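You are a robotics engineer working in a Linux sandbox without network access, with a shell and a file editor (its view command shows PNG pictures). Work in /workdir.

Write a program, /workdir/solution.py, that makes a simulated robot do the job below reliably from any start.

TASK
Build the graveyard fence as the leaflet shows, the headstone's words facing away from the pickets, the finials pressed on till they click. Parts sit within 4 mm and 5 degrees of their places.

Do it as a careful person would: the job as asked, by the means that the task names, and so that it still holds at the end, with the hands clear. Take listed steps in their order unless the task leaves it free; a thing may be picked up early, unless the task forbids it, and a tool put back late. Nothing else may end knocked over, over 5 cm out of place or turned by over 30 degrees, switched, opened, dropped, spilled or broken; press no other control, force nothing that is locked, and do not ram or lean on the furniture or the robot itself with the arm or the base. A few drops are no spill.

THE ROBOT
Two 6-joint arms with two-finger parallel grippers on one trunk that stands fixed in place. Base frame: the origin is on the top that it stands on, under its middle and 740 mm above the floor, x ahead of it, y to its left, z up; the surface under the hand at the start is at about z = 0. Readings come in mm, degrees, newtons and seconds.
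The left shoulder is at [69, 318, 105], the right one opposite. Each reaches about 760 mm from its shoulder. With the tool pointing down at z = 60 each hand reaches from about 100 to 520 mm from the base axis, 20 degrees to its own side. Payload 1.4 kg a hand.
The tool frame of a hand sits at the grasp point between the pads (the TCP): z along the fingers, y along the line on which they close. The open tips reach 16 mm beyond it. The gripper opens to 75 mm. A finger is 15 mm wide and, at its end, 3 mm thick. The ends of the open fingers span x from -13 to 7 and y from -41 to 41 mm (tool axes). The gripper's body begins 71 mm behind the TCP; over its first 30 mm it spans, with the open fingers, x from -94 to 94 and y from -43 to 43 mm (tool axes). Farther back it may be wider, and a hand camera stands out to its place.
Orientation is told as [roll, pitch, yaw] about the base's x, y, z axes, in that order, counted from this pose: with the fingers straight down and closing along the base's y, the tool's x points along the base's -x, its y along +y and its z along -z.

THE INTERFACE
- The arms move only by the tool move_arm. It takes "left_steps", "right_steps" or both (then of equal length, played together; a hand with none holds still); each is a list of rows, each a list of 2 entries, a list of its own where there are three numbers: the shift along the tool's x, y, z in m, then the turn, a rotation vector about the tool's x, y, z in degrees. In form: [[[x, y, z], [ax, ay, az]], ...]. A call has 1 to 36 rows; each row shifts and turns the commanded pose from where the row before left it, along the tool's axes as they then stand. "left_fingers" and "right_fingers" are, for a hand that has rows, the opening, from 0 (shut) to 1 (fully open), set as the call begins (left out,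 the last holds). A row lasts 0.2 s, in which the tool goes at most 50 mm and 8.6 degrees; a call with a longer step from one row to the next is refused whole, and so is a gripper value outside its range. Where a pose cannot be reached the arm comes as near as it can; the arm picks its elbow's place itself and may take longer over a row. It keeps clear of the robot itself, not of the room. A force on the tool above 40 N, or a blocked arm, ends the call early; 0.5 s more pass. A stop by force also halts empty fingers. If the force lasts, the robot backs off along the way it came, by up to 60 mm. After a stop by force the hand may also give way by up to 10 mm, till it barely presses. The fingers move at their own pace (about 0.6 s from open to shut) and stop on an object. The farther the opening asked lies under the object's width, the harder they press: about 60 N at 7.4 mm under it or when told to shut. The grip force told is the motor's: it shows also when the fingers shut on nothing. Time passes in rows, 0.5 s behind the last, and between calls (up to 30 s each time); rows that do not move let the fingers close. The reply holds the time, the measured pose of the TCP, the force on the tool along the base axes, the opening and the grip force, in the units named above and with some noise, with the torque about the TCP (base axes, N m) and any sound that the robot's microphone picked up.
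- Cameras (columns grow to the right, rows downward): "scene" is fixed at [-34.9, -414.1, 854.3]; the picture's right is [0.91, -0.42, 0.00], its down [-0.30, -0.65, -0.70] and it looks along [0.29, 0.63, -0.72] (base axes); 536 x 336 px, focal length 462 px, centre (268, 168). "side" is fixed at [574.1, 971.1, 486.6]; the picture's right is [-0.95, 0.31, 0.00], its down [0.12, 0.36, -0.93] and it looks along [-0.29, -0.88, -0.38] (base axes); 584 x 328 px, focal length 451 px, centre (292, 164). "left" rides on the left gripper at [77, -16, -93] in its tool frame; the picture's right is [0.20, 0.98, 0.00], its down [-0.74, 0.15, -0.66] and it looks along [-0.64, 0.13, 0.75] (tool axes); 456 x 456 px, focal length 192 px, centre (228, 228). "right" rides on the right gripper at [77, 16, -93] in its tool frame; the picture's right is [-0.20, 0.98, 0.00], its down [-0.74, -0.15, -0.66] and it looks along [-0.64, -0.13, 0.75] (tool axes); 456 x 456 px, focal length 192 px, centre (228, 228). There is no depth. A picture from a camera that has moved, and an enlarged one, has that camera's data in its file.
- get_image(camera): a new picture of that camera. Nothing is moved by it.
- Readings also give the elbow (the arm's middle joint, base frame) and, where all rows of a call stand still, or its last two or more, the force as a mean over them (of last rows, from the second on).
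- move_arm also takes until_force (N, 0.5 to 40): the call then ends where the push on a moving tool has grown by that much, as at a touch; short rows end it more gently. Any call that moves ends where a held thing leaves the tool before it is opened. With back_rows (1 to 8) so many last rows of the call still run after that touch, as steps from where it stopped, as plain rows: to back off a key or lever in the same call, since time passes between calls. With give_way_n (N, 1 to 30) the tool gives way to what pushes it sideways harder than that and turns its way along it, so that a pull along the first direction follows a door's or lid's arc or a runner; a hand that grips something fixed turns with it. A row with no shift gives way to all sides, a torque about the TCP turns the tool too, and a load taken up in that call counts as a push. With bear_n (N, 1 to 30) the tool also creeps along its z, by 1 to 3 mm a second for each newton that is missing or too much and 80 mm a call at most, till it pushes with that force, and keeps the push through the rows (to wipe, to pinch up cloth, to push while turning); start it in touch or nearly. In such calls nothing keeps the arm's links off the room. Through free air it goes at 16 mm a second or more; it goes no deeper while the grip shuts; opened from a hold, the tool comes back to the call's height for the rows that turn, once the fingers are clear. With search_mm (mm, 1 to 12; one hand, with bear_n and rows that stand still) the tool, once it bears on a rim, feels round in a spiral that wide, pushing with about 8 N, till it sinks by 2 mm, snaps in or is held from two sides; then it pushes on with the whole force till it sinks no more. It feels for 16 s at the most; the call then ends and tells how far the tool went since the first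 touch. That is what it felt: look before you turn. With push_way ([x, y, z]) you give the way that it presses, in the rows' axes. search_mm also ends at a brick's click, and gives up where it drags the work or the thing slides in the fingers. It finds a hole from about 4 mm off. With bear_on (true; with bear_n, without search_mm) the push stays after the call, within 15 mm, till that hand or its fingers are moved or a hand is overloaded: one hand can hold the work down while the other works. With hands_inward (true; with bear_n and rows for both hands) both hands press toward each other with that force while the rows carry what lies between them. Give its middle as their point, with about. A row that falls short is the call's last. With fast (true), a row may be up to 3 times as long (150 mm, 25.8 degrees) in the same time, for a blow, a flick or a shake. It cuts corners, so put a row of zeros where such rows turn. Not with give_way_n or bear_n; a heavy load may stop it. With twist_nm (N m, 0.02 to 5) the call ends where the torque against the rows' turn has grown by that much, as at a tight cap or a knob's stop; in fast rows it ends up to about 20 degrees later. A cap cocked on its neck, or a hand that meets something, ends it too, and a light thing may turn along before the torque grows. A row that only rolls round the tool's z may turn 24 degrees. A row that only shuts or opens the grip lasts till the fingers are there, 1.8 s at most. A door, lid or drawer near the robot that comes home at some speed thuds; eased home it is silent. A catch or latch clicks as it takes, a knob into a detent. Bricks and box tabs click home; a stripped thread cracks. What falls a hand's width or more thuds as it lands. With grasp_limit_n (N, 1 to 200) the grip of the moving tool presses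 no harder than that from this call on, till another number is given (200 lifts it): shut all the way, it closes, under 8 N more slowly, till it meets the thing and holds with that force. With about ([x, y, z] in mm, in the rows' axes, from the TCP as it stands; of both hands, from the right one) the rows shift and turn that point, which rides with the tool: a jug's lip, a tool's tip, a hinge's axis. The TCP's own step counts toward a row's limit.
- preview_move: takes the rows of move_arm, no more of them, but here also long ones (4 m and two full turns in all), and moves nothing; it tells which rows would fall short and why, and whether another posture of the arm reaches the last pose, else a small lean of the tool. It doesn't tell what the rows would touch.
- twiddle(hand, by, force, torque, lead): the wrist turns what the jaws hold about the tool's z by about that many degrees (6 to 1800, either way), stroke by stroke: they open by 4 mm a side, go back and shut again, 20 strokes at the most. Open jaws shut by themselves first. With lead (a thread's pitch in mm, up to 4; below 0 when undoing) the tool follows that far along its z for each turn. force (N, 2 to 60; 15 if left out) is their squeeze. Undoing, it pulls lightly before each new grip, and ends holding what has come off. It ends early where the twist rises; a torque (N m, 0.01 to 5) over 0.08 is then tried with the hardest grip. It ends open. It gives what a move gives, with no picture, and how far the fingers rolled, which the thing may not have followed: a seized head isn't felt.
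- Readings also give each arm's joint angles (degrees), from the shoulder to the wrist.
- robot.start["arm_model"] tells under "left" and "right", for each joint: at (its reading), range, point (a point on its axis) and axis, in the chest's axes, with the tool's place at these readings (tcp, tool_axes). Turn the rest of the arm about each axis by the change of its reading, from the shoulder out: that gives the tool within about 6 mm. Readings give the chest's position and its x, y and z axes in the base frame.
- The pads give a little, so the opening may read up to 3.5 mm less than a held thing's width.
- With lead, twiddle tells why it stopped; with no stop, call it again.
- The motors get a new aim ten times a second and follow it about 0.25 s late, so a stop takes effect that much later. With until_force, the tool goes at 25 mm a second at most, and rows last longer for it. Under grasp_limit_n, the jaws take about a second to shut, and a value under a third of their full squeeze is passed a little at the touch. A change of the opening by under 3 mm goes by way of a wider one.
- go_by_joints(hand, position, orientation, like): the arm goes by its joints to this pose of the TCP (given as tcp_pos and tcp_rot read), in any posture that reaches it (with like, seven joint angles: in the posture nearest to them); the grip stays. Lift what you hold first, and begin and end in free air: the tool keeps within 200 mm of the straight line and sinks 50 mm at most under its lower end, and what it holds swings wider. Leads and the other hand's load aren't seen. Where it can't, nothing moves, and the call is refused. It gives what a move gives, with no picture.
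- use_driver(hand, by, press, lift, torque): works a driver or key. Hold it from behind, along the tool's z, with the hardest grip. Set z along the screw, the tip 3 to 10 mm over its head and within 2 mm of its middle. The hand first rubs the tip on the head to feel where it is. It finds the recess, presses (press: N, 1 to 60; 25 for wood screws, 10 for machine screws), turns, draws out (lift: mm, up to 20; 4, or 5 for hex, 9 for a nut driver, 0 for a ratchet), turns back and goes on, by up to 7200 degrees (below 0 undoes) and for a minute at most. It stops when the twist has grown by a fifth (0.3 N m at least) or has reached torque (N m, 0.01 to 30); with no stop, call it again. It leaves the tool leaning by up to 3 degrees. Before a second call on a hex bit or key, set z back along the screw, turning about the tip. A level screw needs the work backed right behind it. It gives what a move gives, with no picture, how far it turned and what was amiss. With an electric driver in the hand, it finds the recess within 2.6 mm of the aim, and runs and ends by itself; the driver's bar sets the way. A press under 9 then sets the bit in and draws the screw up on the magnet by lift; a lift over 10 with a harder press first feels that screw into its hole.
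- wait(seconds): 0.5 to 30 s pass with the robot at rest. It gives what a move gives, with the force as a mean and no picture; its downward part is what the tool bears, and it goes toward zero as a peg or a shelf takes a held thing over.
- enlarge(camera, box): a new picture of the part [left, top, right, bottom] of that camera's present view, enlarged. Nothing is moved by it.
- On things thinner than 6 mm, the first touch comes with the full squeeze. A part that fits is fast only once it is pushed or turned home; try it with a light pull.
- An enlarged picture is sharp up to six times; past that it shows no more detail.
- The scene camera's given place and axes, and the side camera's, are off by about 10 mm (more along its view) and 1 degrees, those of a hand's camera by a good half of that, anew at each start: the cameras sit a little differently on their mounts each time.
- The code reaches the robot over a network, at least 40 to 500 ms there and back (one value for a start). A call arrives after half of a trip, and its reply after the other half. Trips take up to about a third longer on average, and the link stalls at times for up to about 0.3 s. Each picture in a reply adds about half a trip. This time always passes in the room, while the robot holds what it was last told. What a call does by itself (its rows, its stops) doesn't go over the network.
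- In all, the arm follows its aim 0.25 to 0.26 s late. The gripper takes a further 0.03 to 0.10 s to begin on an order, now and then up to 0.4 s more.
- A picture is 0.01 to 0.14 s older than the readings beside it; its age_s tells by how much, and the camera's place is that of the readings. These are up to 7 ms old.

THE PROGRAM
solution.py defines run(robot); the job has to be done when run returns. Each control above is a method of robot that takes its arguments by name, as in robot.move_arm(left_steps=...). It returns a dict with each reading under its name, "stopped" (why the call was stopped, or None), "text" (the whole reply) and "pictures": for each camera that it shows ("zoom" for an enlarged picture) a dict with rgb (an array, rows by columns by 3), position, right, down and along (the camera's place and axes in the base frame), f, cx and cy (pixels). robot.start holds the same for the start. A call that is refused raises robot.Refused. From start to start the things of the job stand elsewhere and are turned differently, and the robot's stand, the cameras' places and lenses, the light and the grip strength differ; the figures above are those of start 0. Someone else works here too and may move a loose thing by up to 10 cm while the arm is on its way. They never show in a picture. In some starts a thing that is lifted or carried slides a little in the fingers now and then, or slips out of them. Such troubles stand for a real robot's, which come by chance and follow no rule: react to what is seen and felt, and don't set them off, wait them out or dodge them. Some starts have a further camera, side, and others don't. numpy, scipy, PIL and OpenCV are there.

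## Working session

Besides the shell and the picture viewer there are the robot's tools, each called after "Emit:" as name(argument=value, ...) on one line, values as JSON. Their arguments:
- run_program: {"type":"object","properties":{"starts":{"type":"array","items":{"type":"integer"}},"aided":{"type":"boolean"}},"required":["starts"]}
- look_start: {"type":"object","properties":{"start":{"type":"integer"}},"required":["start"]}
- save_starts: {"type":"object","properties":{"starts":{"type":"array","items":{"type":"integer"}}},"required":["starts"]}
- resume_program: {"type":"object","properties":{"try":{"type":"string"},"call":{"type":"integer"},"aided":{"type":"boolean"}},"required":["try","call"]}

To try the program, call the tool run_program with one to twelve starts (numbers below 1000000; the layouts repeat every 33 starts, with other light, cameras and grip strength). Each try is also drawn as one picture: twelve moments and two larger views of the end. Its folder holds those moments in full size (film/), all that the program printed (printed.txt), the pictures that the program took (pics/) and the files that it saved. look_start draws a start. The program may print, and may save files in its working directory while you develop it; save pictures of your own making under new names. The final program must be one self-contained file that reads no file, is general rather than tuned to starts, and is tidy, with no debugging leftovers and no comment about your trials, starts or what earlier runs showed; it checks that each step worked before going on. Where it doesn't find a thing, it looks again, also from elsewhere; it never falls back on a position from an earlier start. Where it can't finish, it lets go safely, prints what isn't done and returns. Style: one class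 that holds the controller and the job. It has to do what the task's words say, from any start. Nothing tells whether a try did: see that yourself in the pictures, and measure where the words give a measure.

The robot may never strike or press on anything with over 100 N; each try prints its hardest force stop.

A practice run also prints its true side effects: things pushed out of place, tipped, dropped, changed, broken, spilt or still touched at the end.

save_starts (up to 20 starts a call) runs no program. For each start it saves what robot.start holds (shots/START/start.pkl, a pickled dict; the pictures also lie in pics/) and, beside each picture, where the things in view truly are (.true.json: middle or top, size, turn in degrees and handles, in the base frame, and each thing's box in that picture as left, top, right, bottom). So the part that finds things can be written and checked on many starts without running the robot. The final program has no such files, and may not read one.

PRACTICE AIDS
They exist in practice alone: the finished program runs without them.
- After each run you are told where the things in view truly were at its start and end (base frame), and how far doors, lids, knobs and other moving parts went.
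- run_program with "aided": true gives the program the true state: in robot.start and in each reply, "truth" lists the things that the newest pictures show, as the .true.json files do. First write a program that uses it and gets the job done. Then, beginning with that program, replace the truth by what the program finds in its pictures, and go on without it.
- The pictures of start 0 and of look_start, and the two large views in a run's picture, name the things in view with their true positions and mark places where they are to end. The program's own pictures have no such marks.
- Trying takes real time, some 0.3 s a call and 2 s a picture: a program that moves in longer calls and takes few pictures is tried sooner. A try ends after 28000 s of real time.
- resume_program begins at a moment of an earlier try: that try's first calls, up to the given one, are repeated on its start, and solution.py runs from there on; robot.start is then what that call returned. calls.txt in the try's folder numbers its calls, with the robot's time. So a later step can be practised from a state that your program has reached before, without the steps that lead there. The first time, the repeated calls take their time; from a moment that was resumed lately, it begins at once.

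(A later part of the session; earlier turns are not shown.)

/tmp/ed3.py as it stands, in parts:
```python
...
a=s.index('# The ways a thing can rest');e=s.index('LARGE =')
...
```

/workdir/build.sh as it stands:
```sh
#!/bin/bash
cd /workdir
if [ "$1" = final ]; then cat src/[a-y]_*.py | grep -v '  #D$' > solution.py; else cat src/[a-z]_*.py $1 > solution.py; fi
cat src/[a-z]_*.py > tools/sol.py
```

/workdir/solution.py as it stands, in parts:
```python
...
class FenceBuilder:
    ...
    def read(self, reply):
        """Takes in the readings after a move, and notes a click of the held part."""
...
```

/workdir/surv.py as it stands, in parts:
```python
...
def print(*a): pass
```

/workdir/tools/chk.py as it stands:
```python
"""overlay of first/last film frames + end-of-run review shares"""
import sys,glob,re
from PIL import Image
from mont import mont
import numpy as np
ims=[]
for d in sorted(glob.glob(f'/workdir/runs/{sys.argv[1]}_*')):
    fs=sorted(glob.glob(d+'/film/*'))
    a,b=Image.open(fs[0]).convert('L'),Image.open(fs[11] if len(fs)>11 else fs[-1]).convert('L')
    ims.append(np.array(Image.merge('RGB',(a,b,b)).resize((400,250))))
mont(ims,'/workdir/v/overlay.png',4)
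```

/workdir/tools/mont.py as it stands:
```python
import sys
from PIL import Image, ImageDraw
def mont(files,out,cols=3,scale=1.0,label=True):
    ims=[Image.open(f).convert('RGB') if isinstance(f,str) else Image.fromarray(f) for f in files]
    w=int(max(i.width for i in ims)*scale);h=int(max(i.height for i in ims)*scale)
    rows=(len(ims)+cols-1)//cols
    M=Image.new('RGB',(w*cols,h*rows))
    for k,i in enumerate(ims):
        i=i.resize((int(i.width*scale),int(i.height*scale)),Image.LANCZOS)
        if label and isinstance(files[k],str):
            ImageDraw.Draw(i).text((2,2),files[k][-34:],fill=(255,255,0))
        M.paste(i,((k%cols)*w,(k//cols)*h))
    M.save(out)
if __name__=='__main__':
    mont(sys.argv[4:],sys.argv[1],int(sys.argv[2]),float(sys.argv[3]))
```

```bash
cd /workdir && ./build.sh final && awk 'length>100' solution.py; grep -nE 'note\(|checkpoint|self\.rated|self\.show\(|heard\(|open\(|truth|print\(' solution.py; wc -l solution.py; python3 -m pyflakes solution.py 2>&1 | head; sed -n 1,480p solution.py
```

```text
1882:                    print(f"Setback: {mishap}")
2005:        print("Not done: " + ", ".join(undone) if undone else "The fence is built.")
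2009 solution.py
python3.13: No module named pyflakes
"""Builds the graveyard fence: headstone, tall pickets, short pickets, rail, finials.

The outlines of the kit's parts are fitted to the edges in the pictures. One Kalman filter holds
the places of the parts together with the errors of the cameras and the arms, so each look also
calibrates the robot. The arms are steered by their joints: a small fading shake frees them of
their friction, and a push is asked for through their stiffness. Units: mm, degrees, newtons.
"""
from collections import Counter
from contextlib import suppress
from itertools import islice, product

import cv2
import numpy as np
from scipy.sparse.csgraph import dijkstra
from scipy.spatial import ConvexHull
from scipy.spatial.transform import Rotation


# ---------------------------------------------------------------- poses (4 x 4 matrices)

def unit(v):
    return v / (np.linalg.norm(v, axis=-1, keepdims=True) + 1e-12)


def pose(axes, origin):
    out = np.zeros(np.shape(axes)[:-2] + (4, 4))
    out[..., :3, :3], out[..., :3, 3], out[..., 3, 3] = axes, origin, 1
    return out


def shift(x=0.0, y=0.0, z=0.0):
    return pose(np.eye(3), [x, y, z])


def turn(axis, angle):
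    """A turn about x, y or z (0, 1, 2); an array of angles gives an array of poses."""
    i, j = (axis + 1) % 3, (axis + 2) % 3
    cos, sin = np.cos(np.radians(angle)), np.sin(np.radians(angle))
    out = np.zeros(np.shape(angle) + (4, 4)) + np.eye(4)
    out[..., i, i], out[..., i, j], out[..., j, i], out[..., j, j] = cos, -sin, sin, cos
    return out


def twist(step):
    """The pose of a shift and a rotation vector."""
    step = np.array(step, float)
    return pose(Rotation.from_rotvec(step[..., 3:], degrees=True).as_matrix(), step[..., :3])


def untwist(place):
    angles = Rotation.from_matrix(place[..., :3, :3]).as_rotvec(degrees=True)
    return np.concatenate([place[..., :3, 3], angles], -1)


def inv(place):
    return np.linalg.inv(place)


def carry(place, points):
    """Points of a pose's own frame, told in the outer frame."""
    points = np.asarray(points, float)
    if points.ndim == 1:
        return place[..., :3, :3] @ points + place[..., :3, 3]
    return points @ np.swapaxes(place[..., :3, :3], -1, -2) + place[..., None, :3, 3]


def lean(heading, tilt):
    """The tool pointing down, then tilted so that its fingers point toward the heading."""
    return turn(2, heading) @ turn(1, 180 - tilt)


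def bearing(v):
    return np.degrees(np.arctan2(v[1], v[0]))


def lattice(*ranges):
    """All points with one coordinate from each range."""
    return np.stack(np.meshgrid(*ranges, indexing="ij"), -1).reshape(-1, len(ranges)).astype(float)


def best_first(scored):
    return sorted(scored, key=lambda entry: -entry[0])


def span(reach, step):
    """Evenly spaced numbers from about -reach to reach, with zero among them."""
    count = round(reach / step)
    return np.arange(-count, count + 1) * step


# ---------------------------------------------------------------- shapes
# A shape has samples of its edges (for seeing), convex solids (for hiding and colliding) and
# points on its skin. An edge sample is a row with these columns:

POINT, TANGENT, FACE_A, FACE_B, OUTWARD = (slice(i, i + 3) for i in range(0, 15, 3))
SHARP, TONE = 15, 16
PLAIN, DARK, WARM = 0, 1, 2  # how the inside of an outline differs from its outside


def circle(radius, z, x=0.0, y=0.0, count=40):
    angle = np.arange(count) * 2 * np.pi / count
    return np.c_[x + radius * np.cos(angle), y + radius * np.sin(angle), np.full(count, z)]


def oblong(x0, x1, y0, y1, z):
    y0, y1 = sorted((y0, y1))
    return np.array([[x1, y0, z], [x1, y1, z], [x0, y1, z], [x0, y0, z]], float)


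def box(x0, x1, y0, y1, z0, z1):
    return [oblong(x0, x1, y0, y1, z0), oblong(x0, x1, y0, y1, z1)]


def lathe(profile, count=40, x=0.0):
    """The loops of a round body, from pairs of radius and height."""
    return [circle(radius, z, x, count=count) for radius, z in profile]


def loft(loops, tone=PLAIN, step=3.0, skip=(), creases=True):
    """Edge samples of the surface through a stack of loops; skip names loops to leave out."""
    loops = np.array(loops)
    middles = np.broadcast_to(loops.mean(1, keepdims=True), loops.shape)
    here = np.concatenate([middles[:1], loops, middles[-1:]])
    ahead = np.roll(here, -1, 1)
    faces = unit(np.cross(ahead[1:] - here[:-1], here[1:] - ahead[:-1]))
    rings = np.delete(np.stack([here[1:-1], ahead[1:-1], faces[:-1], faces[1:]], 2), list(skip), 0)
    ribs = np.stack([here[1:-2], here[2:-1], faces[1:-1], np.roll(faces[1:-1], 1, 1)], 2)
    edges = np.concatenate([rings, ribs]).reshape(-1, 4, 3)
    counts = np.linalg.norm((edges[:, 1] - edges[:, 0]) / step, axis=1).round().astype(int).clip(1)
    along = np.concatenate([(np.arange(n) + 0.5) / n for n in counts])[:, None]
    start, end, a, b = np.repeat(edges, counts, 0).transpose(1, 0, 2)
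    return np.c_[start + along * (end - start), unit(end - start), a, b, unit(a + b),
                 creases & ((a * b).sum(1) < 0.3), np.full(len(a), tone)]


def spot(radius, z, x, y, tone, count=28):
    """Edge samples of a hole or a screw head in a level face."""
    points = circle(radius, z, x, y, count)
    outward, up = unit(points - [x, y, z]), np.tile([0, 0, 1.0], (count, 1))
    return np.c_[points, np.cross(up, outward), up, up, outward, np.tile([1, tone], (count, 1))]


def shape(solids, edges=(), grain=10.0):
    hulls, skin = [], []
    for loops in solids:
        hull = ConvexHull(np.concatenate(loops))
        hulls.append(np.unique(hull.equations.round(4), axis=0))
        spread = []
        for corners in hull.points[hull.simplices]:
            n = int(2 * np.ptp(corners, axis=0).max() / grain) + 1
            mix = np.array([(i, j, n - i - j) for i in range(n + 1) for j in range(n + 1 - i)])
            spread.append(mix @ corners / n)
        spread = np.concatenate(spread)
        spread = spread[np.argsort(-np.linalg.norm(spread - hull.points.mean(0), axis=1))]
        kept = np.unique((spread / grain).round(), axis=0, return_index=True)[1]
        skin += [hull.points[hull.vertices], spread[kept]]
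    skin = np.unique(np.concatenate(skin).round(2), axis=0)
    return {"edges": np.concatenate([np.zeros((0, 17)), *edges]), "solids": hulls, "skin": skin,
            "low": skin.min(0), "high": skin.max(0), "middle": (skin.min(0) + skin.max(0)) / 2}


def slot(x, z0, z1):
    """The four walls that take the headstone's foot: their solids and their edges."""
    walls = [box(x + a, x + a + 5, -33.4, 33.4, z0, z1) for a in (-12.4, 7.4)]
    walls += [box(x - 7.5, x + 7.5, 28.5 * s, 33.4 * s, z0, z1) for s in (-1, 1)]
    outer = box(x - 12.4, x + 12.4, -33.3, 33.3, z0, z1)
    return walls, loft(outer + box(x - 7.6, x + 7.6, -28.5, 28.5, z0, z1)[::-1], step=2)


def picket(height):
    shaft = [(5, 0), (8, 4), (8, height - 4), (5, height)]
    collar = [(8, 88), (12.4, 94), (12.4, 98)]
    edges = loft(lathe(shaft[:2] + collar + [(8, 98)] + shaft[2:]), DARK, 3, (2, 5), False)
    return shape([lathe(shaft, 10), lathe(collar, 10)], [edges])


def finger(side):
    """A finger with its slide; the pad lies in the plane y = 0."""
    cuts = [(-48, -58.3, 6.3, 3.0, 22.1), (-36, -49.6, 6.3, 2.25, 17.1),
            (-24, -39.2, 6.3, 1.6, 12.0), (-14, -30.0, 6.3, 1.0, 7.7), (-6, -22.7, 6.3, 0.45, 6.3),
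            (0, -17.2, 6.3, 0.1, 5.2), (8, -10.2, 6.3, 0.1, 3.75), (13.6, -5.0, 6.2, 0.0, 2.8)]
    loops = [oblong(x0, x1, side * y0, side * y1, z) for z, x0, x1, y0, y1 in cuts]
    tip = oblong(-3.5, 4.0, 0, side * 2.5, 15.5)
    root = box(-88, 6.3, side * 3, side * 25, -57, -48)
    x = -28 if side > 0 else -88
    slide = box(x, x + 28, -side * 23, side * 27, -71, -57)
    edges = loft(loops, DARK, 2, range(len(loops) - 1), False)
    return shape([loops[:4], loops[3:] + [tip], root, slide], [edges], 8)


def make_shapes():
    """The kit's parts, what holds them, and the robot's own limbs, each in its own frame."""
    plate, ridge = box(-58, 26, -125, 125, 0, 12), box(-19, 19, -120, 120, 12, 44)
    base_walls, base_slot = slot(-40, 12, 25.5)
    base_edges = [loft(plate, step=5), loft(ridge, step=5), base_slot]
    base_edges += [spot(8.1, 44, 0, y, DARK) for y in HOLES]
    base_edges += [spot(3.5, 12, -40, y, WARM, 10) for y in (-105, 105)]
    block, sole = box(-46, 46, -46, 46, 0, 33.7), box(-20, 20, -45, 45, 0, 6)
    holder_walls, holder_slot = slot(0, 6, 19)
    rail = box(-16, 16, -120, 120, 0, 12)
    finial = [(11.5, 0), (11.5, 17), (5.7, 20.6), (10.2, 28.3), (8.1, 35.6), (1.5, 48)]
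    finial_edges = loft(lathe(finial), step=1.5, skip=(2,), creases=False)
    finial_edges[:, SHARP] = np.isclose(finial_edges[:, 2], 17)  # the top of its collar
    arc = np.linspace(0, np.pi, 15)
    rim = np.r_[[[28, 0]], np.c_[28 * np.cos(arc), 48 + 28 * np.sin(arc)], [[-28, 0]]]
    stone = [np.c_[np.full(len(rim), x), rim] for x in (-7, 7)]
    raised = [loop + [0, 0, 6] for loop in stone]
    sheet = [oblong(-96.5, -96, -210, 210, 8), oblong(52.5, 53, -210, 210, 265)]
    sheet_edges = loft(sheet, DARK, 12, creases=False)
    sheet_edges[:, OUTWARD] *= -1  # the paper is brighter than what lies round it
    camera = carry(shift(88, 0, -104) @ turn(1, -41), lattice(*[(-15, 15)] * 3))
    stalk = [oblong(-20, -19, -8, 8, -128), oblong(-20, 80, -9, 9, -112),
             oblong(70, 80, -9, 9, -92)]
    dome = [np.r_[circle(r, z, y=72, count=12), circle(r, z, y=-72, count=12)]
            for r, z in ((48, 0), (47, 45), (34, 66), (12, 79))]
    return {
        "base": shape([plate, ridge] + base_walls, base_edges, 30),
        "block": shape([block], [loft(block, WARM)], 30),
        "holder": shape([sole] + holder_walls, [loft(sole, WARM), holder_slot], 30),
        "filled-holder": shape([sole, raised] + holder_walls,
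                               [loft(sole, WARM), holder_slot, loft(raised, step=2)], 30),
        "leaflet": shape([sheet + [oblong(-96, 96, -200, 200, 0)]], [sheet_edges], 60),
        "strip": shape([[oblong(410, 750, -450, 450, 0), oblong(545, 750, -450, 450, 275)]],
                       grain=500),
        "base holes": shape([[circle(9, z, 0, y, 8) for z in (43, 44)] for y in HOLES]),
        "block holes": shape([[circle(9, z, x, y, 8) for z in (33, 34)] for x, y in SOCKETS]),
        "stone": shape([stone], [loft(stone, step=2)]),
        "tall": picket(165),
        "short": picket(135),
        "rail": shape([rail], [loft(rail, WARM, 4)] + [spot(8.6, 12, 0, y, PLAIN) for y in HOLES]),
        "finial": shape([lathe(finial[:3], 10), lathe(finial[2:], 10)], [finial_edges]),
        "finger+": finger(1),
        "finger-": finger(-1),
        "palm": shape([box(-86, -2, -43, 43, -84, -70), box(-94, -72, -16, 16, -112, -84),
                       lathe([(29, -198), (29, -84)], 10, -44)], grain=12),
        "camera": shape([[camera], stalk], grain=12),
        "wrist": shape([box(-30, 30, -33, 33, -30, 30), lathe([(30, 28), (30, 92)], 8, 74),
                        box(0, 74, -33, 33, 20, 60)], grain=22),
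        "forearm": shape([box(30, 250, -24, 24, 36, 84), box(-42, 70, -42, 42, -42, 84)], grain=22),
        "upper arm": shape([box(-26, 26, -30, 30, 0, 264), box(-38, 38, -48, 48, 190, 300),
                            lathe([(34, -30), (34, 75)], 10), box(-26, 26, -44, 44, -30, 60)],
                           grain=40),
        "shoulder": shape([lathe([(52, -105), (52, 30)], 10)], grain=40),
        "guard": shape([dome, lathe([(65, 0), (64, 112), (46, 142), (15, 159)], 16)], grain=200),
        "mast": shape([lathe([(50, 0), (50, 45), (36, 100)], 10),
                       [circle(22, 60, count=8), circle(22, 560, -170, count=8)],
                       box(-195, -135, -28, 28, 530, 680), box(-175, -90, -75, 75, 650, 730)],
                      grain=80),
    }


def gap(points, kind, place, far=45.0):
    """For each set of points, how near it comes to a body (far, if it is no nearer)."""
    body, local = SHAPES[kind], carry(inv(place), points)
    near = ((local > body["low"] - far) & (local < body["high"] + far)).all(-1)
    out = np.full(near.shape, far)
    if near.any():
        local = local[near].T
        out[near] = np.min([(p[:, :3] @ local + p[:, 3:]).max(0) for p in body["solids"]], 0)
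    return out.min(-1).clip(max=far)


HOLES, PITCH = (-90, -30, 30, 90), 60
SOCKETS, SOCKET_DEPTH = lattice((-28, 28), (-28, 28)), 28
BLACK = ("tall", "short", "finger+", "finger-", "palm", "shoulder", "mast")
SHAPES = make_shapes()
LIMBS = ("shoulder", "upper arm", "forearm", "wrist")


# ---------------------------------------------------------------- arms

HAND = {"left": -1, "right": 1}
FOOT = {"left": shift(60, 300, 105), "right": shift(60, -300, 105)}
LOWEST = np.array([-146, -86, 24, -86, 12, -116.0])
HIGHEST = np.array([171, 116, 173, 88, 168, 116.0])
STIFFNESS = np.array([80, 80, 80, 10, 10, 10.0])  # N m per radian
FRICTION = np.array([0.35, 0.6, 0.65, 1.0, 0.9, 0.9])  # how far a moving joint trails
SHAKE = np.array([0.5, 1.1, -0.9, 1.2, 1.05, 0.75])  # a swing that just frees each joint
SAG = np.array([0, 1, 0, 3, 5, 0.0])  # unread bend for each metre of the hand's lever
POSTURE = np.array([30, 0, 100, 60, 90, 0.0])  # the middle of the working range


def chain(side, joints):
    """The frames of the six links and of the tool, from the arm's foot."""
    s, q = HAND[side], np.moveaxis(np.asarray(joints, float), -1, 0)
    frames = [turn(2, s * q[0])]
    for step in (shift(20) @ turn(1, q[1]), shift(z=264) @ turn(1, q[2] - 90),
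                 shift(245, 0, 60) @ turn(1, q[3]), shift(74) @ turn(2, s * (90 - q[4])),
                 shift(35.3) @ turn(0, s * q[5]), shift(131, 0, -44) @ turn(1, 90)):
        frames.append(frames[-1] @ step)
    return np.array(frames)


def joint_lines(side, frames):
    """Each joint's axis and a point on it."""
    s = HAND[side]
    axes = [sign * frame[..., :3, k]
            for frame, k, sign in zip(frames, (2, 1, 1, 1, 2, 0), (s, 1, 1, 1, -s, s))]
    return np.array(axes), frames[:6, ..., :3, 3]


def solve_joints(side, tool):
    """The joint angles for a pose of the tool told from the arm's foot, or None."""
    s = HAND[side]
    wrist = carry(tool, [-44, 0, -166.3])
    heading = bearing(wrist)
    local = turn(2, -heading) @ tool
    swing, pitch = np.arcsin(np.clip(local[1, 2], -1, 1)), np.arctan2(-local[2, 2], local[0, 2])
    out, up = np.hypot(*wrist[:2]) - 20 - 74 * np.cos(pitch), wrist[2] + 74 * np.sin(pitch)
    fore = np.hypot(245, 60)
    cos = (out ** 2 + up ** 2 - 264 ** 2 - fore ** 2) / (2 * 264 * fore)
    if abs(cos) > 1:
        return None
    shoulder = np.arctan2(out, up) - np.arctan2(fore * np.sqrt(1 - cos ** 2), 264 + fore * cos)
    elbow = np.arccos(cos) + np.arctan2(60, 245)
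    shoulder, elbow, pitch, swing = np.degrees([shoulder, elbow, pitch, swing])
    rest = turn(2, -swing) @ turn(1, -pitch) @ local
    roll = np.degrees(np.arctan2(rest[2, 1], rest[1, 1]))
    return np.array([s * heading, shoulder, elbow, pitch + 90 - shoulder - elbow,
                     90 - s * swing, s * roll])


def effort(change):
    """The length of a move in joint space."""
    return np.linalg.norm(change * [1, 1, 1, 0.6, 0.6, 0.4], axis=-1)


def shortest_way(nodes, free):
    """The sets of angles that lead from the first to the second by moves that are free, or None.
    The more moves prove blocked, the more the short ones are preferred."""
    length, checked = effort(nodes[:, None] - nodes), set()
    for blocked in range(150):
        cost = np.where(length > 0, 8 + length + blocked * length ** 2 / 600, 0)
        before, way = dijkstra(cost, indices=1, return_predecessors=True)[1], [0]
        while before[way[-1]] >= 0:
            way.append(before[way[-1]])
        if way[-1] != 1:
            break
        for a, b in zip(way, way[1:]):
            if (a, b) not in checked and not free(nodes[a], nodes[b]):
                length[a, b] = length[b, a] = 0
                break
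            checked.add((a, b))
        else:
            return list(nodes[way[1:]])
    return None


def tool_steps(side, path):
    """The shift and turn of the tool, in its own axes, from each set of angles to the next."""
    tools = chain(side, path)[6]
    return untwist(inv(tools[:-1]) @ tools[1:])


def divide(side, path, pace, swing):
    """A path of joint angles, less its start, in steps of at most pace mm and swing degrees."""
    out = []
    for start, end in zip(path, path[1:]):
        steps = tool_steps(side, np.linspace(start, end, 9)) * 8
        count = max(np.linalg.norm(steps[:, :3], axis=1).max() / pace,
                    np.linalg.norm(steps[:, 3:], axis=1).max() / swing)
        out.append(np.linspace(start, end, int(count) + 2)[1:])
    return np.concatenate(out)


def read_tool(reply, side):
    axes = Rotation.from_euler("xyz", reply[side + "_tcp_rot"], degrees=True).as_matrix()
    return pose(axes, reply[side + "_tcp_pos"]) @ lean(0, 0)


# ---------------------------------------------------------------- pictures

def camera_pose(picture):
    axes = Rotation.from_matrix(np.c_[picture["right"], picture["down"], picture["along"]])
    return pose(axes.as_matrix(), picture["position"])


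def develop(picture, camera):
    """Adds the two layers in which edges are sought: brightness and warmth of colour."""
    rgb = picture["rgb"].astype(np.float32)
    bright = rgb.mean(2) / max(70.0, float(np.percentile(rgb, 70)))
    warm = np.log((rgb[..., 0] + 25) / (rgb[..., 2] + 25))
    layers = np.dstack([cv2.GaussianBlur(bright, (0, 0), 0.7), cv2.GaussianBlur(warm, (0, 0), 1.0)])
    return dict(picture, camera=camera, layers=layers, size=np.array(rgb.shape[1::-1]), fields={})


def project(picture, points):
    centre = [picture["cx"] - 0.5, picture["cy"] - 0.5]
    return points[..., :2] * (picture["f"] / np.maximum(points[..., 2:], 1.0)) + centre


def in_frame(picture, points, border=4):
    pixels = project(picture, points)
    inside = (pixels > border) & (pixels < picture["size"] - 1 - border)
    return inside.all(-1) & (points[..., 2] > 15)


def sample(image, pixels):
    pixels = pixels.astype(np.float32)
    return cv2.remap(image, pixels[..., 0], pixels[..., 1], cv2.INTER_CUBIC,
                     borderMode=cv2.BORDER_REPLICATE)


def hidden(points, eye, kind, place, grow):
    """Which points a body, grown by a margin, hides from the eye."""
    body, back = SHAPES[kind], inv(place)
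    points, eye, grow = carry(back, points), carry(back, eye), np.zeros(len(points)) + grow
    miss = np.linalg.norm(np.cross(unit(points - eye), body["middle"] - eye), axis=1)
    near = np.flatnonzero(miss < np.linalg.norm(body["high"] - body["middle"]) + grow)
    out = np.zeros(len(points), bool)
    for planes in body["solids"] if len(near) else ():
        a = points[near] @ planes[:, :3].T + planes[:, 3] - grow[near, None]
        b = planes[:, :3] @ eye + planes[:, 3] - grow[near, None]
        cut = a / (a - b + 1e-9)
        enter = np.where(a > 0, np.where(b > 0, 2, cut), 0).max(1)
        out[near] |= enter < np.where((b > 0) & (a <= 0), cut, 1).min(1)
    return out


def facing(kind, eye):
    """The edge samples of a shape that are turned to an eye given in the shape's frame."""
    edges = SHAPES[kind]["edges"]
    sight = unit(eye - edges[:, POINT])
    a, b = (sight * edges[:, FACE_A]).sum(1), (sight * edges[:, FACE_B]).sum(1)
    crease = (edges[:, SHARP] > 0) & (a > 0.04) & (b > 0.04)
    edges = edges.copy()
    edges[crease & (a != b), TONE] = PLAIN
    return edges[((a * b < 0) | crease) & (np.abs((sight * edges[:, TANGENT]).sum(1)) < 0.97)]


def trace(picture, view, edges):
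    """Pixels and outward normals of edge samples; view is the shape's pose in the camera."""
    pixels, ahead, outside = (project(picture, carry(view, edges[:, POINT] + 0.1 * step))
                              for step in (0, edges[:, TANGENT], edges[:, OUTWARD]))
    normals = unit(ahead - pixels)[:, ::-1] * [-1, 1]
    return pixels, normals * np.where(((outside - pixels) * normals).sum(1) < 0, -1, 1)[:, None]


def nearest_edges(picture, pixels, normals, tones, reach):
    """For each sample: how far along its normal the likeliest edge lies, and its strength."""
    steps = span(reach + 1, 0.5)
    line = pixels[:, None] + steps[:, None] * normals[:, None]
    aside = (normals[:, ::-1] * [1, -1])[:, None]
    profile = np.mean([sample(picture["layers"], line + k * aside) for k in (-1.5, 0, 1.5)], 0)
    slope = profile[:, 2:] - profile[:, :-2]
    power = np.where((tones == DARK)[:, None], slope[..., 0], np.linalg.norm(slope, axis=2))
    power[(tones == WARM)[:, None] & (slope[..., 1] > -0.01)] = 0
    before, peak, after, steps = power[:, :-2], power[:, 1:-1], power[:, 2:], steps[2:-2]
    found = np.where((peak > before) & (peak >= after) & (peak > 0.022), peak, 0)
    pick = np.arange(len(pixels)), (np.sqrt(found) / (1 + (steps / (0.7 * reach)) ** 2)).argmax(1)
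    bend = np.minimum(before[pick] - 2 * peak[pick] + after[pick], -1e-9)
    return steps[pick[1]] + np.clip(0.25 * (before[pick] - after[pick]) / bend, -1, 1), found[pick]


def edge_fields(picture, blur):
    """For each tone, the direction of the edges at every pixel, faded where they are faint."""
    if blur not in picture["fields"]:
        layers = cv2.GaussianBlur(picture["layers"], (0, 0), blur)
        slope = (cv2.Sobel(layers, -1, 1, 0) + 1j * cv2.Sobel(layers, -1, 0, 1)) * (blur / 8)
        slope[..., 1] *= 1.5
        size = np.abs(slope)
        fields = np.array([(slope ** 2).sum(2) / ((size ** 2).sum(2) + 0.02 ** 2),
                           slope[..., 0] / np.hypot(size[..., 0], 0.04),
                           -slope[..., 1] / np.hypot(size[..., 1], 0.06)], np.complex64)
        fields[:, [0, -1]] = fields[:, :, [0, -1]] = 0
        picture["fields"][blur] = fields * picture.get("mask", True)
    return picture["fields"][blur]


def agreement(picture, points, normals, tones, blur):
    """How well each of many placings of an outline (points in the camera) lies on edges."""
    (width, height), scale = picture["size"].tolist(), picture["f"] / points[..., 2].clip(1)
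    u = (points[..., 0] * scale + picture["cx"]).clip(0, width - 1).astype(np.int32)
    v = (points[..., 1] * scale + picture["cy"]).clip(0, height - 1).astype(np.int32)
    way = (normals[:, 0] - 1j * normals[:, 1]) ** np.where(tones == PLAIN, 2, 1)
    met = edge_fields(picture, blur).take((tones.astype(np.int32) * height + v) * width + u)
    return (met @ way.astype(np.complex64)).real / len(tones)


# ---------------------------------------------------------------- the kit
```

```bash
cd /workdir && python3 - <<'E'
import ast,re,collections
src=open('solution.py').read()
t=ast.parse(src)
names=[]
for n in t.body:
    if isinstance(n,(ast.FunctionDef,ast.ClassDef)): names.append(n.name)
    if isinstance(n,ast.ClassDef): names+= [m.name for m in n.body if isinstance(m,ast.FunctionDef)]
    if isinstance(n,ast.Assign):
        for x in ast.walk(n.targets[0]):
            if isinstance(x,ast.Name): names.append(x.id)
    if isinstance(n,(ast.Import,ast.ImportFrom)): names+=[a.asname or a.name for a in n.names]
for n in names:
    if len(re.findall(r'\b'+n+r'\b',src))<2: print('unused',n)
print([n.name for n in t.body if isinstance(n,ast.ClassDef)])
E
cp solution.py final_v3.py; md5sum solution.py
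```

```text
unused __init__
unused run
['FenceBuilder']
e3c7466db54f7f19b0485b1f20d968bc  solution.py
```

Emit:
run_program(starts=[600,601,602,603,604,605,606,608,611,612,614,617])

```text
start 600: the program ran to its end; ended at 888 s after 512 calls; force stops 0; side effects: none; picture: runs/036_start600/film.png
truly, at the start (base frame, mm): short picket middle [222.0, 453.0, 74.0], turned -90.0 degrees; tall picket middle [278.0, 453.0, 89.0], turned -90.0 degrees; tall picket middle [278.0, 397.0, 89.0], turned -90.0 degrees; short picket middle [222.0, 397.0, 74.0], turned -90.0 degrees; fence cross rail middle [228.0, 524.0, 6.0], turned 8.0 degrees; small headstone middle [330.0, 15.0, 44.0], turned -90.0 degrees; finial middle [122.0, 217.0, 24.0], turned -15.0 degrees; finial middle [112.0, 78.0, 24.0], turned 145.0 degrees; finial middle [380.0, 210.0, 24.0], turned 36.0 degrees; finial middle [407.0, -60.0, 24.0], turned -41.0 degrees; bat body middle [257.0, -335.0, 42.0], turned -180.0 degrees; bat leaflet middle [614.0, -335.0, 133.0], turned -90.0 degrees; bat head middle [312.0, -123.0, 25.0], turned -150.0 degrees; right bat wing middle [234.0, -176.0, 8.0], turned 180.0 degrees
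truly, at the end (base frame, mm): short picket middle [256.0, 310.0, 80.0], turned -166.0 degrees; tall picket middle [256.0, 250.0, 95.0], turned -139.0 degrees; tall picket middle [256.0, 190.0, 95.0], turned -138.0 degrees; short picket middle [256.0, 130.0, 80.0], turned 176.0 degrees; fence cross rail middle [257.0, 220.0, 116.0], turned -90.0 degrees; small headstone middle [216.0, 220.0, 50.0], turned -89.0 degrees; finial middle [256.0, 310.0, 157.0], turned -13.0 degrees; finial middle [256.0, 190.0, 187.0], turned -155.0 degrees; finial middle [256.0, 250.0, 187.0], turned 101.0 degrees; finial middle [256.0, 130.0, 157.0], turned -42.0 degrees
The fence is built.

start 601: the program ran to its end; ended at 692 s after 485 calls; force stops 0; side effects: none; picture: runs/036_start601/film.png
truly, at the start (base frame, mm): short picket middle [222.0, 353.0, 74.0], turned -90.0 degrees; tall picket middle [278.0, 353.0, 89.0], turned -90.0 degrees; tall picket middle [278.0, 298.0, 89.0], turned -80.0 degrees; short picket middle [222.0, 297.0, 74.0], turned -90.0 degrees; fence cross rail middle [376.0, 172.0, 6.0], turned 75.0 degrees; small headstone middle [330.0, -85.0, 44.0], turned -90.0 degrees; finial middle [221.0, -54.0, 24.0], turned -69.0 degrees; finial middle [36.0, 95.0, 24.0], turned -156.0 degrees; finial middle [75.0, -33.0, 24.0], turned 91.0 degrees; finial middle [85.0, 97.0, 24.0], turned 166.0 degrees; bat head middle [312.0, -223.0, 25.0], turned -150.0 degrees; right bat wing middle [234.0, -277.0, 8.0], turned 180.0 degrees; bat body middle [257.0, -435.0, 42.0], turned 180.0 degrees; bat leaflet middle [614.0, -435.0, 133.0], turned -90.0 degrees; fence leaflet middle [623.0, 83.0, 133.0], turned -90.0 degrees
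truly, at the end (base frame, mm): short picket middle [256.0, 210.0, 80.0], turned -165.0 degrees; tall picket middle [256.0, 150.0, 95.0], turned -151.0 degrees; tall picket middle [256.0, 90.0, 95.0], turned -142.0 degrees; short picket middle [256.0, 30.0, 80.0], turned -150.0 degrees; fence cross rail middle [257.0, 119.0, 116.0], turned 90.0 degrees; small headstone middle [216.0, 120.0, 50.0], turned -90.0 degrees; finial middle [256.0, 30.0, 157.0], turned -53.0 degrees; finial middle [256.0, 150.0, 187.0], turned -139.0 degrees; finial middle [256.0, 210.0, 157.0], turned 168.0 degrees; finial middle [256.0, 90.0, 187.0], turned -100.0 degrees
The fence is built.

start 602: the program ran to its end; ended at 866 s after 486 calls; force stops 0; side effects: none; picture: runs/036_start602/film.png
truly, at the start (base frame, mm): short picket middle [222.0, 453.0, 74.0], turned -90.0 degrees; tall picket middle [278.0, 453.0, 89.0], turned -90.0 degrees; tall picket middle [278.0, 397.0, 89.0], turned -90.0 degrees; short picket middle [222.0, 397.0, 74.0], turned -90.0 degrees; fence cross rail middle [367.0, 234.0, 6.0], turned 92.0 degrees; small headstone middle [330.0, 15.0, 44.0], turned -90.0 degrees; finial middle [44.0, 97.0, 24.0], turned 178.0 degrees; finial middle [105.0, -29.0, 24.0], turned -118.0 degrees; finial middle [137.0, 186.0, 24.0], turned 108.0 degrees; finial middle [205.0, -35.0, 24.0], turned -41.0 degrees; bat body middle [257.0, -335.0, 42.0], turned -180.0 degrees; bat leaflet middle [614.0, -335.0, 133.0], turned -90.0 degrees; bat head middle [312.0, -123.0, 25.0], turned -150.0 degrees; right bat wing middle [234.0, -176.0, 8.0], turned 180.0 degrees
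truly, at the end (base frame, mm): short picket middle [256.0, 310.0, 80.0], turned -135.0 degrees; tall picket middle [256.0, 250.0, 95.0], turned -153.0 degrees; tall picket middle [256.0, 190.0, 95.0], turned -135.0 degrees; short picket middle [256.0, 130.0, 80.0], turned 179.0 degrees; fence cross rail middle [256.0, 221.0, 116.0], turned 89.0 degrees; small headstone middle [216.0, 220.0, 50.0], turned -90.0 degrees; finial middle [256.0, 250.0, 187.0], turned -65.0 degrees; finial middle [256.0, 130.0, 157.0], turned -57.0 degrees; finial middle [256.0, 190.0, 187.0], turned 70.0 degrees; finial middle [256.0, 310.0, 157.0], turned 35.0 degrees; bat body middle [257.0, -335.0, 42.0], turned -180.0 degrees
The fence is built.

start 603: the program ran to its end; ended at 803 s after 462 calls; force stops 0; side effects: none; picture: runs/036_start603/film.png
truly, at the start (base frame, mm): short picket middle [222.0, 353.0, 74.0], turned -90.0 degrees; tall picket middle [278.0, 353.0, 89.0], turned -90.0 degrees; tall picket middle [278.0, 297.0, 89.0], turned -81.0 degrees; short picket middle [222.0, 297.0, 74.0], turned -90.0 degrees; fence cross rail middle [420.0, 18.0, 6.0], turned 89.0 degrees; small headstone middle [330.0, -85.0, 44.0], turned -90.0 degrees; finial middle [202.0, -66.0, 24.0], turned -152.0 degrees; finial middle [336.0, 216.0, 24.0], turned 32.0 degrees; finial middle [124.0, 123.0, 24.0], turned -160.0 degrees; finial middle [72.0, -105.0, 24.0], turned 171.0 degrees; bat head middle [312.0, -223.0, 25.0], turned -150.0 degrees; right bat wing middle [234.0, -277.0, 8.0], turned 180.0 degrees; bat body middle [257.0, -435.0, 42.0], turned 180.0 degrees; fence leaflet middle [602.0, 169.0, 133.0], turned -96.0 degrees; bat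 leaflet middle [614.0, -435.0, 133.0], turned -90.0 degrees
truly, at the end (base frame, mm): short picket middle [256.0, 210.0, 80.0], turned -163.0 degrees; tall picket middle [256.0, 150.0, 95.0], turned -150.0 degrees; tall picket middle [256.0, 90.0, 95.0], turned -142.0 degrees; short picket middle [256.0, 30.0, 80.0], turned -150.0 degrees; fence cross rail middle [256.0, 119.0, 116.0], turned 90.0 degrees; small headstone middle [216.0, 120.0, 50.0], turned -89.0 degrees; finial middle [256.0, 210.0, 157.0], turned -110.0 degrees; finial middle [256.0, 150.0, 187.0], turned 83.0 degrees; finial middle [256.0, 90.0, 187.0], turned -71.0 degrees; finial middle [256.0, 30.0, 157.0], turned -145.0 degrees; bat body middle [257.0, -435.0, 42.0], turned 180.0 degrees
The fence is built.

start 604: the program ran to its end; ended at 816 s after 528 calls; force stops 0; side effects: none; picture: runs/036_start604/film.png
truly, at the start (base frame, mm): short picket middle [222.0, 353.0, 74.0], turned -90.0 degrees; tall picket middle [278.0, 353.0, 89.0], turned -90.0 degrees; tall picket middle [278.0, 297.0, 89.0], turned -81.0 degrees; short picket middle [222.0, 297.0, 74.0], turned -90.0 degrees; fence cross rail middle [329.0, 146.0, 6.0], turned -87.0 degrees; small headstone middle [330.0, -85.0, 44.0], turned -90.0 degrees; finial middle [400.0, 114.0, 24.0], turned -16.0 degrees; finial middle [87.0, -103.0, 24.0], turned -38.0 degrees; finial middle [134.0, 209.0, 24.0], turned 99.0 degrees; finial middle [419.0, -64.0, 24.0], turned 73.0 degrees; bat head middle [312.0, -223.0, 25.0], turned -150.0 degrees; right bat wing middle [234.0, -277.0, 8.0], turned 180.0 degrees; bat body middle [257.0, -435.0, 42.0], turned 180.0 degrees; bat leaflet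 middle [614.0, -435.0, 133.0], turned -90.0 degrees; fence leaflet middle [599.0, 42.0, 133.0], turned -93.0 degrees
truly, at the end (base frame, mm): short picket middle [256.0, 210.0, 80.0], turned -165.0 degrees; tall picket middle [256.0, 150.0, 95.0], turned -152.0 degrees; tall picket middle [256.0, 90.0, 95.0], turned -141.0 degrees; short picket middle [256.0, 30.0, 80.0], turned -166.0 degrees; fence cross rail middle [257.0, 119.0, 116.0], turned -90.0 degrees; small headstone middle [216.0, 120.0, 50.0], turned -90.0 degrees; finial middle [256.0, 150.0, 187.0], turned -11.0 degrees; finial middle [256.0, 30.0, 157.0], turned 22.0 degrees; finial middle [256.0, 90.0, 187.0], turned 0.0 degrees; finial middle [256.0, 210.0, 157.0], turned 88.0 degrees; bat body middle [257.0, -435.0, 42.0], turned 180.0 degrees
Setback: rail is not where it was
The fence is built.

start 605: the program ran to its end; ended at 596 s after 431 calls; force stops 0; side effects: none; picture: runs/036_start605/film.png
truly, at the start (base frame, mm): short picket middle [222.0, 353.0, 74.0], turned -90.0 degrees; tall picket middle [278.0, 353.0, 89.0], turned -90.0 degrees; tall picket middle [278.0, 297.0, 89.0], turned -81.0 degrees; short picket middle [222.0, 297.0, 74.0], turned -90.0 degrees; fence cross rail middle [398.0, 77.0, 6.0], turned 88.0 degrees; small headstone middle [330.0, -85.0, 44.0], turned -90.0 degrees; finial middle [102.0, 82.0, 24.0], turned 153.0 degrees; finial middle [145.0, 149.0, 24.0], turned -49.0 degrees; finial middle [189.0, -85.0, 24.0], turned 129.0 degrees; finial middle [240.0, -125.0, 24.0], turned 25.0 degrees; bat head middle [312.0, -223.0, 25.0], turned -150.0 degrees; right bat wing middle [234.0, -277.0, 8.0], turned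 180.0 degrees; bat body middle [257.0, -435.0, 42.0], turned 180.0 degrees; bat leaflet middle [614.0, -435.0, 133.0], turned -90.0 degrees; fence leaflet middle [583.0, 40.0, 133.0], turned -82.0 degrees
truly, at the end (base frame, mm): short picket middle [256.0, 210.0, 80.0], turned -163.0 degrees; tall picket middle [256.0, 150.0, 95.0], turned -136.0 degrees; tall picket middle [256.0, 90.0, 95.0], turned -143.0 degrees; short picket middle [256.0, 30.0, 80.0], turned -164.0 degrees; fence cross rail middle [256.0, 120.0, 116.0], turned 90.0 degrees; small headstone middle [216.0, 120.0, 50.0], turned -90.0 degrees; finial middle [256.0, 90.0, 187.0], turned -129.0 degrees; finial middle [256.0, 150.0, 187.0], turned -64.0 degrees; finial middle [256.0, 30.0, 157.0], turned 144.0 degrees; finial middle [256.0, 210.0, 157.0], turned 85.0 degrees; bat body middle [257.0, -435.0, 42.0], turned 180.0 degrees
The fence is built.

start 606: the program ran to its end; ended at 807 s after 530 calls; force stops 0; side effects: none; picture: runs/036_start606/film.png
truly, at the start (base frame, mm): short picket middle [222.0, 353.0, 74.0], turned -90.0 degrees; tall picket middle [278.0, 353.0, 89.0], turned -90.0 degrees; tall picket middle [278.0, 297.0, 89.0], turned -81.0 degrees; short picket middle [222.0, 297.0, 74.0], turned -90.0 degrees; fence cross rail middle [397.0, 318.0, 6.0], turned 62.0 degrees; small headstone middle [330.0, -85.0, 44.0], turned -90.0 degrees; finial middle [138.0, -52.0, 24.0], turned 100.0 degrees; finial middle [131.0, 139.0, 24.0], turned -84.0 degrees; finial middle [350.0, 169.0, 24.0], turned 179.0 degrees; finial middle [434.0, -70.0, 24.0], turned -39.0 degrees; bat head middle [312.0, -223.0, 25.0], turned -150.0 degrees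; right bat wing middle [234.0, -277.0, 8.0], turned 180.0 degrees; bat body middle [257.0, -435.0, 42.0], turned 180.0 degrees; fence leaflet middle [606.0, 149.0, 133.0], turned -84.0 degrees; bat leaflet middle [614.0, -435.0, 133.0], turned -90.0 degrees
truly, at the end (base frame, mm): short picket middle [256.0, 210.0, 80.0], turned -161.0 degrees; tall picket middle [256.0, 150.0, 95.0], turned -151.0 degrees; tall picket middle [256.0, 90.0, 95.0], turned -144.0 degrees; short picket middle [256.0, 30.0, 80.0], turned -168.0 degrees; fence cross rail middle [256.0, 119.0, 116.0], turned -90.0 degrees; small headstone middle [216.0, 120.0, 50.0], turned -90.0 degrees; finial middle [256.0, 30.0, 157.0], turned 131.0 degrees; finial middle [256.0, 90.0, 187.0], turned -7.0 degrees; finial middle [256.0, 150.0, 187.0], turned 87.0 degrees; finial middle [256.0, 210.0, 157.0], turned -25.0 degrees; bat body middle [257.0, -435.0, 42.0], turned 180.0 degrees
Setback: stopped in row 10 (left hand): the held thing left the tool; the commanded pose is now the measured one
The fence is built.

start 608: the program ran to its end; ended at 745 s after 473 calls; force stops 0; side effects: none; picture: runs/036_start608/film.png
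truly, at the start (base frame, mm): short picket middle [222.0, 553.0, 74.0], turned -90.0 degrees; tall picket middle [278.0, 553.0, 89.0], turned -90.0 degrees; tall picket middle [278.0, 497.0, 89.0], turned -90.0 degrees; short picket middle [222.0, 497.0, 74.0], turned -90.0 degrees; fence cross rail middle [343.0, 345.0, 6.0], turned 79.0 degrees; small headstone middle [330.0, 115.0, 44.0], turned -90.0 degrees; finial middle [71.0, 101.0, 24.0], turned 39.0 degrees; finial middle [177.0, 450.0, 24.0], turned 91.0 degrees; finial middle [185.0, 145.0, 24.0], turned 178.0 degrees; finial middle [179.0, 45.0, 24.0], turned 124.0 degrees; bat body middle [257.0, -235.0, 42.0], turned -180.0 degrees; fence leaflet middle [540.0, 415.0, 133.0], turned -96.0 degrees; bat leaflet middle [614.0, -235.0, 133.0], turned -90.0 degrees; right bat wing middle [234.0, -76.0, 8.0], turned 180.0 degrees; bat head middle [312.0, -23.0, 25.0], turned -150.0 degrees
truly, at the end (base frame, mm): short picket middle [256.0, 230.0, 80.0], turned -153.0 degrees; tall picket middle [256.0, 290.0, 95.0], turned -153.0 degrees; tall picket middle [256.0, 350.0, 95.0], turned -137.0 degrees; short picket middle [256.0, 410.0, 80.0], turned -151.0 degrees; fence cross rail middle [256.0, 320.0, 116.0], turned 90.0 degrees; small headstone middle [216.0, 320.0, 50.0], turned -91.0 degrees; finial middle [256.0, 290.0, 187.0], turned 85.0 degrees; finial middle [256.0, 230.0, 157.0], turned 74.0 degrees; finial middle [256.0, 350.0, 187.0], turned -151.0 degrees; finial middle [256.0, 410.0, 157.0], turned -122.0 degrees
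The fence is built.

start 611: the program ran to its end; ended at 754 s after 479 calls; force stops 0; side effects: none; picture: runs/036_start611/film.png
truly, at the start (base frame, mm): short picket middle [222.0, 353.0, 74.0], turned -90.0 degrees; tall picket middle [278.0, 353.0, 89.0], turned -90.0 degrees; tall picket middle [278.0, 297.0, 89.0], turned -81.0 degrees; short picket middle [222.0, 297.0, 74.0], turned -90.0 degrees; fence cross rail middle [140.0, 234.0, 6.0], turned 90.0 degrees; small headstone middle [330.0, -85.0, 44.0], turned -90.0 degrees; finial middle [75.0, -158.0, 24.0], turned -39.0 degrees; finial middle [333.0, -6.0, 24.0], turned -134.0 degrees; finial middle [162.0, -32.0, 24.0], turned 108.0 degrees; finial middle [398.0, 66.0, 24.0], turned -5.0 degrees; bat head middle [312.0, -223.0, 25.0], turned -150.0 degrees; fence leaflet middle [561.0, 182.0, 133.0], turned -96.0 degrees; right bat wing middle [234.0, -277.0, 8.0], turned 180.0 degrees; bat body middle [257.0, -435.0, 42.0], turned 180.0 degrees; bat leaflet middle [614.0, -435.0, 133.0], turned -90.0 degrees
truly, at the end (base frame, mm): short picket middle [256.0, 210.0, 80.0], turned -165.0 degrees; tall picket middle [256.0, 150.0, 95.0], turned -132.0 degrees; tall picket middle [256.0, 90.0, 95.0], turned -139.0 degrees; short picket middle [256.0, 30.0, 80.0], turned -152.0 degrees; fence cross rail middle [256.0, 119.0, 116.0], turned 90.0 degrees; small headstone middle [216.0, 120.0, 50.0], turned -89.0 degrees; finial middle [256.0, 210.0, 157.0], turned 27.0 degrees; finial middle [256.0, 90.0, 187.0], turned -100.0 degrees; finial middle [256.0, 30.0, 157.0], turned 109.0 degrees; finial middle [256.0, 150.0, 187.0], turned 13.0 degrees
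The fence is built.

start 612: the program ran to its end; ended at 654 s after 477 calls; force stops 0; side effects: none; picture: runs/036_start612/film.png
truly, at the start (base frame, mm): short picket middle [222.0, 553.0, 74.0], turned -90.0 degrees; tall picket middle [278.0, 553.0, 89.0], turned -90.0 degrees; tall picket middle [278.0, 497.0, 89.0], turned -90.0 degrees; short picket middle [222.0, 497.0, 74.0], turned -90.0 degrees; fence cross rail middle [357.0, 343.0, 6.0], turned 102.0 degrees; small headstone middle [330.0, 115.0, 44.0], turned -90.0 degrees; finial middle [172.0, 175.0, 24.0], turned 5.0 degrees; finial middle [150.0, 233.0, 24.0], turned 3.0 degrees; finial middle [79.0, 126.0, 24.0], turned -65.0 degrees; finial middle [140.0, 424.0, 24.0], turned 86.0 degrees; fence leaflet middle [534.0, 388.0, 133.0], turned -91.0 degrees; bat body middle [257.0, -235.0, 42.0], turned -180.0 degrees; bat leaflet middle [614.0, -235.0, 133.0], turned -90.0 degrees; right bat wing middle [234.0, -76.0, 8.0], turned 180.0 degrees; bat head middle [312.0, -23.0, 25.0], turned -150.0 degrees
truly, at the end (base frame, mm): short picket middle [256.0, 230.0, 80.0], turned -152.0 degrees; tall picket middle [256.0, 290.0, 95.0], turned -120.0 degrees; tall picket middle [256.0, 350.0, 95.0], turned -99.0 degrees; short picket middle [256.0, 410.0, 80.0], turned -132.0 degrees; fence cross rail middle [256.0, 321.0, 116.0], turned -90.0 degrees; small headstone middle [216.0, 320.0, 50.0], turned -90.0 degrees; finial middle [256.0, 230.0, 157.0], turned -39.0 degrees; finial middle [256.0, 350.0, 187.0], turned 8.0 degrees; finial middle [256.0, 410.0, 157.0], turned 10.0 degrees; finial middle [256.0, 290.0, 187.0], turned 102.0 degrees
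The fence is built.

start 614: the program ran to its end; ended at 1018 s after 647 calls; force stops 0; side effects: none; picture: runs/036_start614/film.png
truly, at the start (base frame, mm): short picket middle [222.0, 553.0, 74.0], turned -90.0 degrees; tall picket middle [278.0, 553.0, 89.0], turned -90.0 degrees; tall picket middle [278.0, 497.0, 89.0], turned -90.0 degrees; short picket middle [222.0, 497.0, 74.0], turned -90.0 degrees; fence cross rail middle [400.0, 345.0, 6.0], turned 52.0 degrees; small headstone middle [330.0, 115.0, 44.0], turned -90.0 degrees; finial middle [460.0, 170.0, 24.0], turned 151.0 degrees; finial middle [161.0, 265.0, 24.0], turned -60.0 degrees; finial middle [157.0, 31.0, 24.0], turned -20.0 degrees; finial middle [36.0, 115.0, 24.0], turned -52.0 degrees; bat body middle [257.0, -235.0, 42.0], turned -180.0 degrees; bat leaflet middle [614.0, -235.0, 133.0], turned -90.0 degrees; fence leaflet middle [625.0, 333.0, 133.0], turned -89.0 degrees; right bat wing middle [234.0, -76.0, 8.0], turned 180.0 degrees; bat head middle [312.0, -23.0, 25.0], turned -150.0 degrees
truly, at the end (base frame, mm): short picket middle [256.0, 230.0, 80.0], turned -151.0 degrees; tall picket middle [256.0, 290.0, 95.0], turned -117.0 degrees; tall picket middle [256.0, 350.0, 95.0], turned -102.0 degrees; short picket middle [256.0, 410.0, 80.0], turned -134.0 degrees; fence cross rail middle [256.0, 320.0, 116.0], turned 91.0 degrees; small headstone middle [216.0, 320.0, 50.0], turned -90.0 degrees; finial middle [256.0, 290.0, 187.0], turned 161.0 degrees; finial middle [256.0, 350.0, 187.0], turned 97.0 degrees; finial middle [256.0, 230.0, 157.0], turned 21.0 degrees; finial middle [256.0, 410.0, 157.0], turned 38.0 degrees
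Setback: finial 2 has shifted in the hand
Setback: finial 2 is not held well
The fence is built.

start 617: the program ran to its end; ended at 871 s after 515 calls; force stops 0; side effects: none; picture: runs/036_start617/film.png
truly, at the start (base frame, mm): short picket middle [222.0, 553.0, 74.0], turned -90.0 degrees; tall picket middle [278.0, 553.0, 89.0], turned -90.0 degrees; tall picket middle [278.0, 497.0, 89.0], turned -90.0 degrees; short picket middle [222.0, 497.0, 74.0], turned -90.0 degrees; fence cross rail middle [391.0, 299.0, 6.0], turned 104.0 degrees; small headstone middle [330.0, 115.0, 44.0], turned -90.0 degrees; finial middle [111.0, 11.0, 24.0], turned -109.0 degrees; finial middle [27.0, 166.0, 24.0], turned -32.0 degrees; finial middle [158.0, 343.0, 24.0], turned 47.0 degrees; bat body middle [257.0, -235.0, 42.0], turned -180.0 degrees; fence leaflet middle [602.0, 318.0, 133.0], turned -90.0 degrees; bat leaflet middle [614.0, -235.0, 133.0], turned -90.0 degrees; right bat wing middle [234.0, -76.0, 8.0], turned 180.0 degrees
truly, at the end (base frame, mm): short picket middle [256.0, 230.0, 80.0], turned -151.0 degrees; tall picket middle [256.0, 290.0, 95.0], turned -149.0 degrees; tall picket middle [256.0, 350.0, 95.0], turned -151.0 degrees; short picket middle [256.0, 410.0, 80.0], turned -151.0 degrees; fence cross rail middle [256.0, 319.0, 116.0], turned -90.0 degrees; small headstone middle [216.0, 320.0, 50.0], turned -91.0 degrees; finial middle [257.0, 350.0, 187.0], turned -51.0 degrees; finial middle [256.0, 410.0, 157.0], turned 103.0 degrees; finial middle [256.0, 290.0, 187.0], turned 136.0 degrees; finial middle [256.0, 230.0, 157.0], turned -75.0 degrees
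Setback: finial 3 is not where it was
The fence is built.
```

```bash
cd /workdir && tools/py chk.py 036; ls runs/036_start606 | head; grep -n -i "left the tool" runs/036_start606/calls.txt | head; head -5 runs/036_start606/calls.txt | cut -c1-250; for d in runs/036*; do echo $d $(grep -c -i -E "snap|click" $d/calls.txt) $(grep -c -i thud $d/calls.txt); done
```

```text
calls.txt
film
film.png
pics
printed.txt
solution.py
1 5.9 s move_arm
2 12.9 s move_arm
3 13.3 s get_image
4 22.3 s enlarge
5 23.4 s get_image
runs/036_start600 0 0
runs/036_start601 0 0
runs/036_start602 0 0
runs/036_start603 0 0
runs/036_start604 0 0
runs/036_start605 0 0
runs/036_start606 0 0
runs/036_start608 0 0
runs/036_start611 0 0
runs/036_start612 0 0
runs/036_start614 0 0
runs/036_start617 0 0
```

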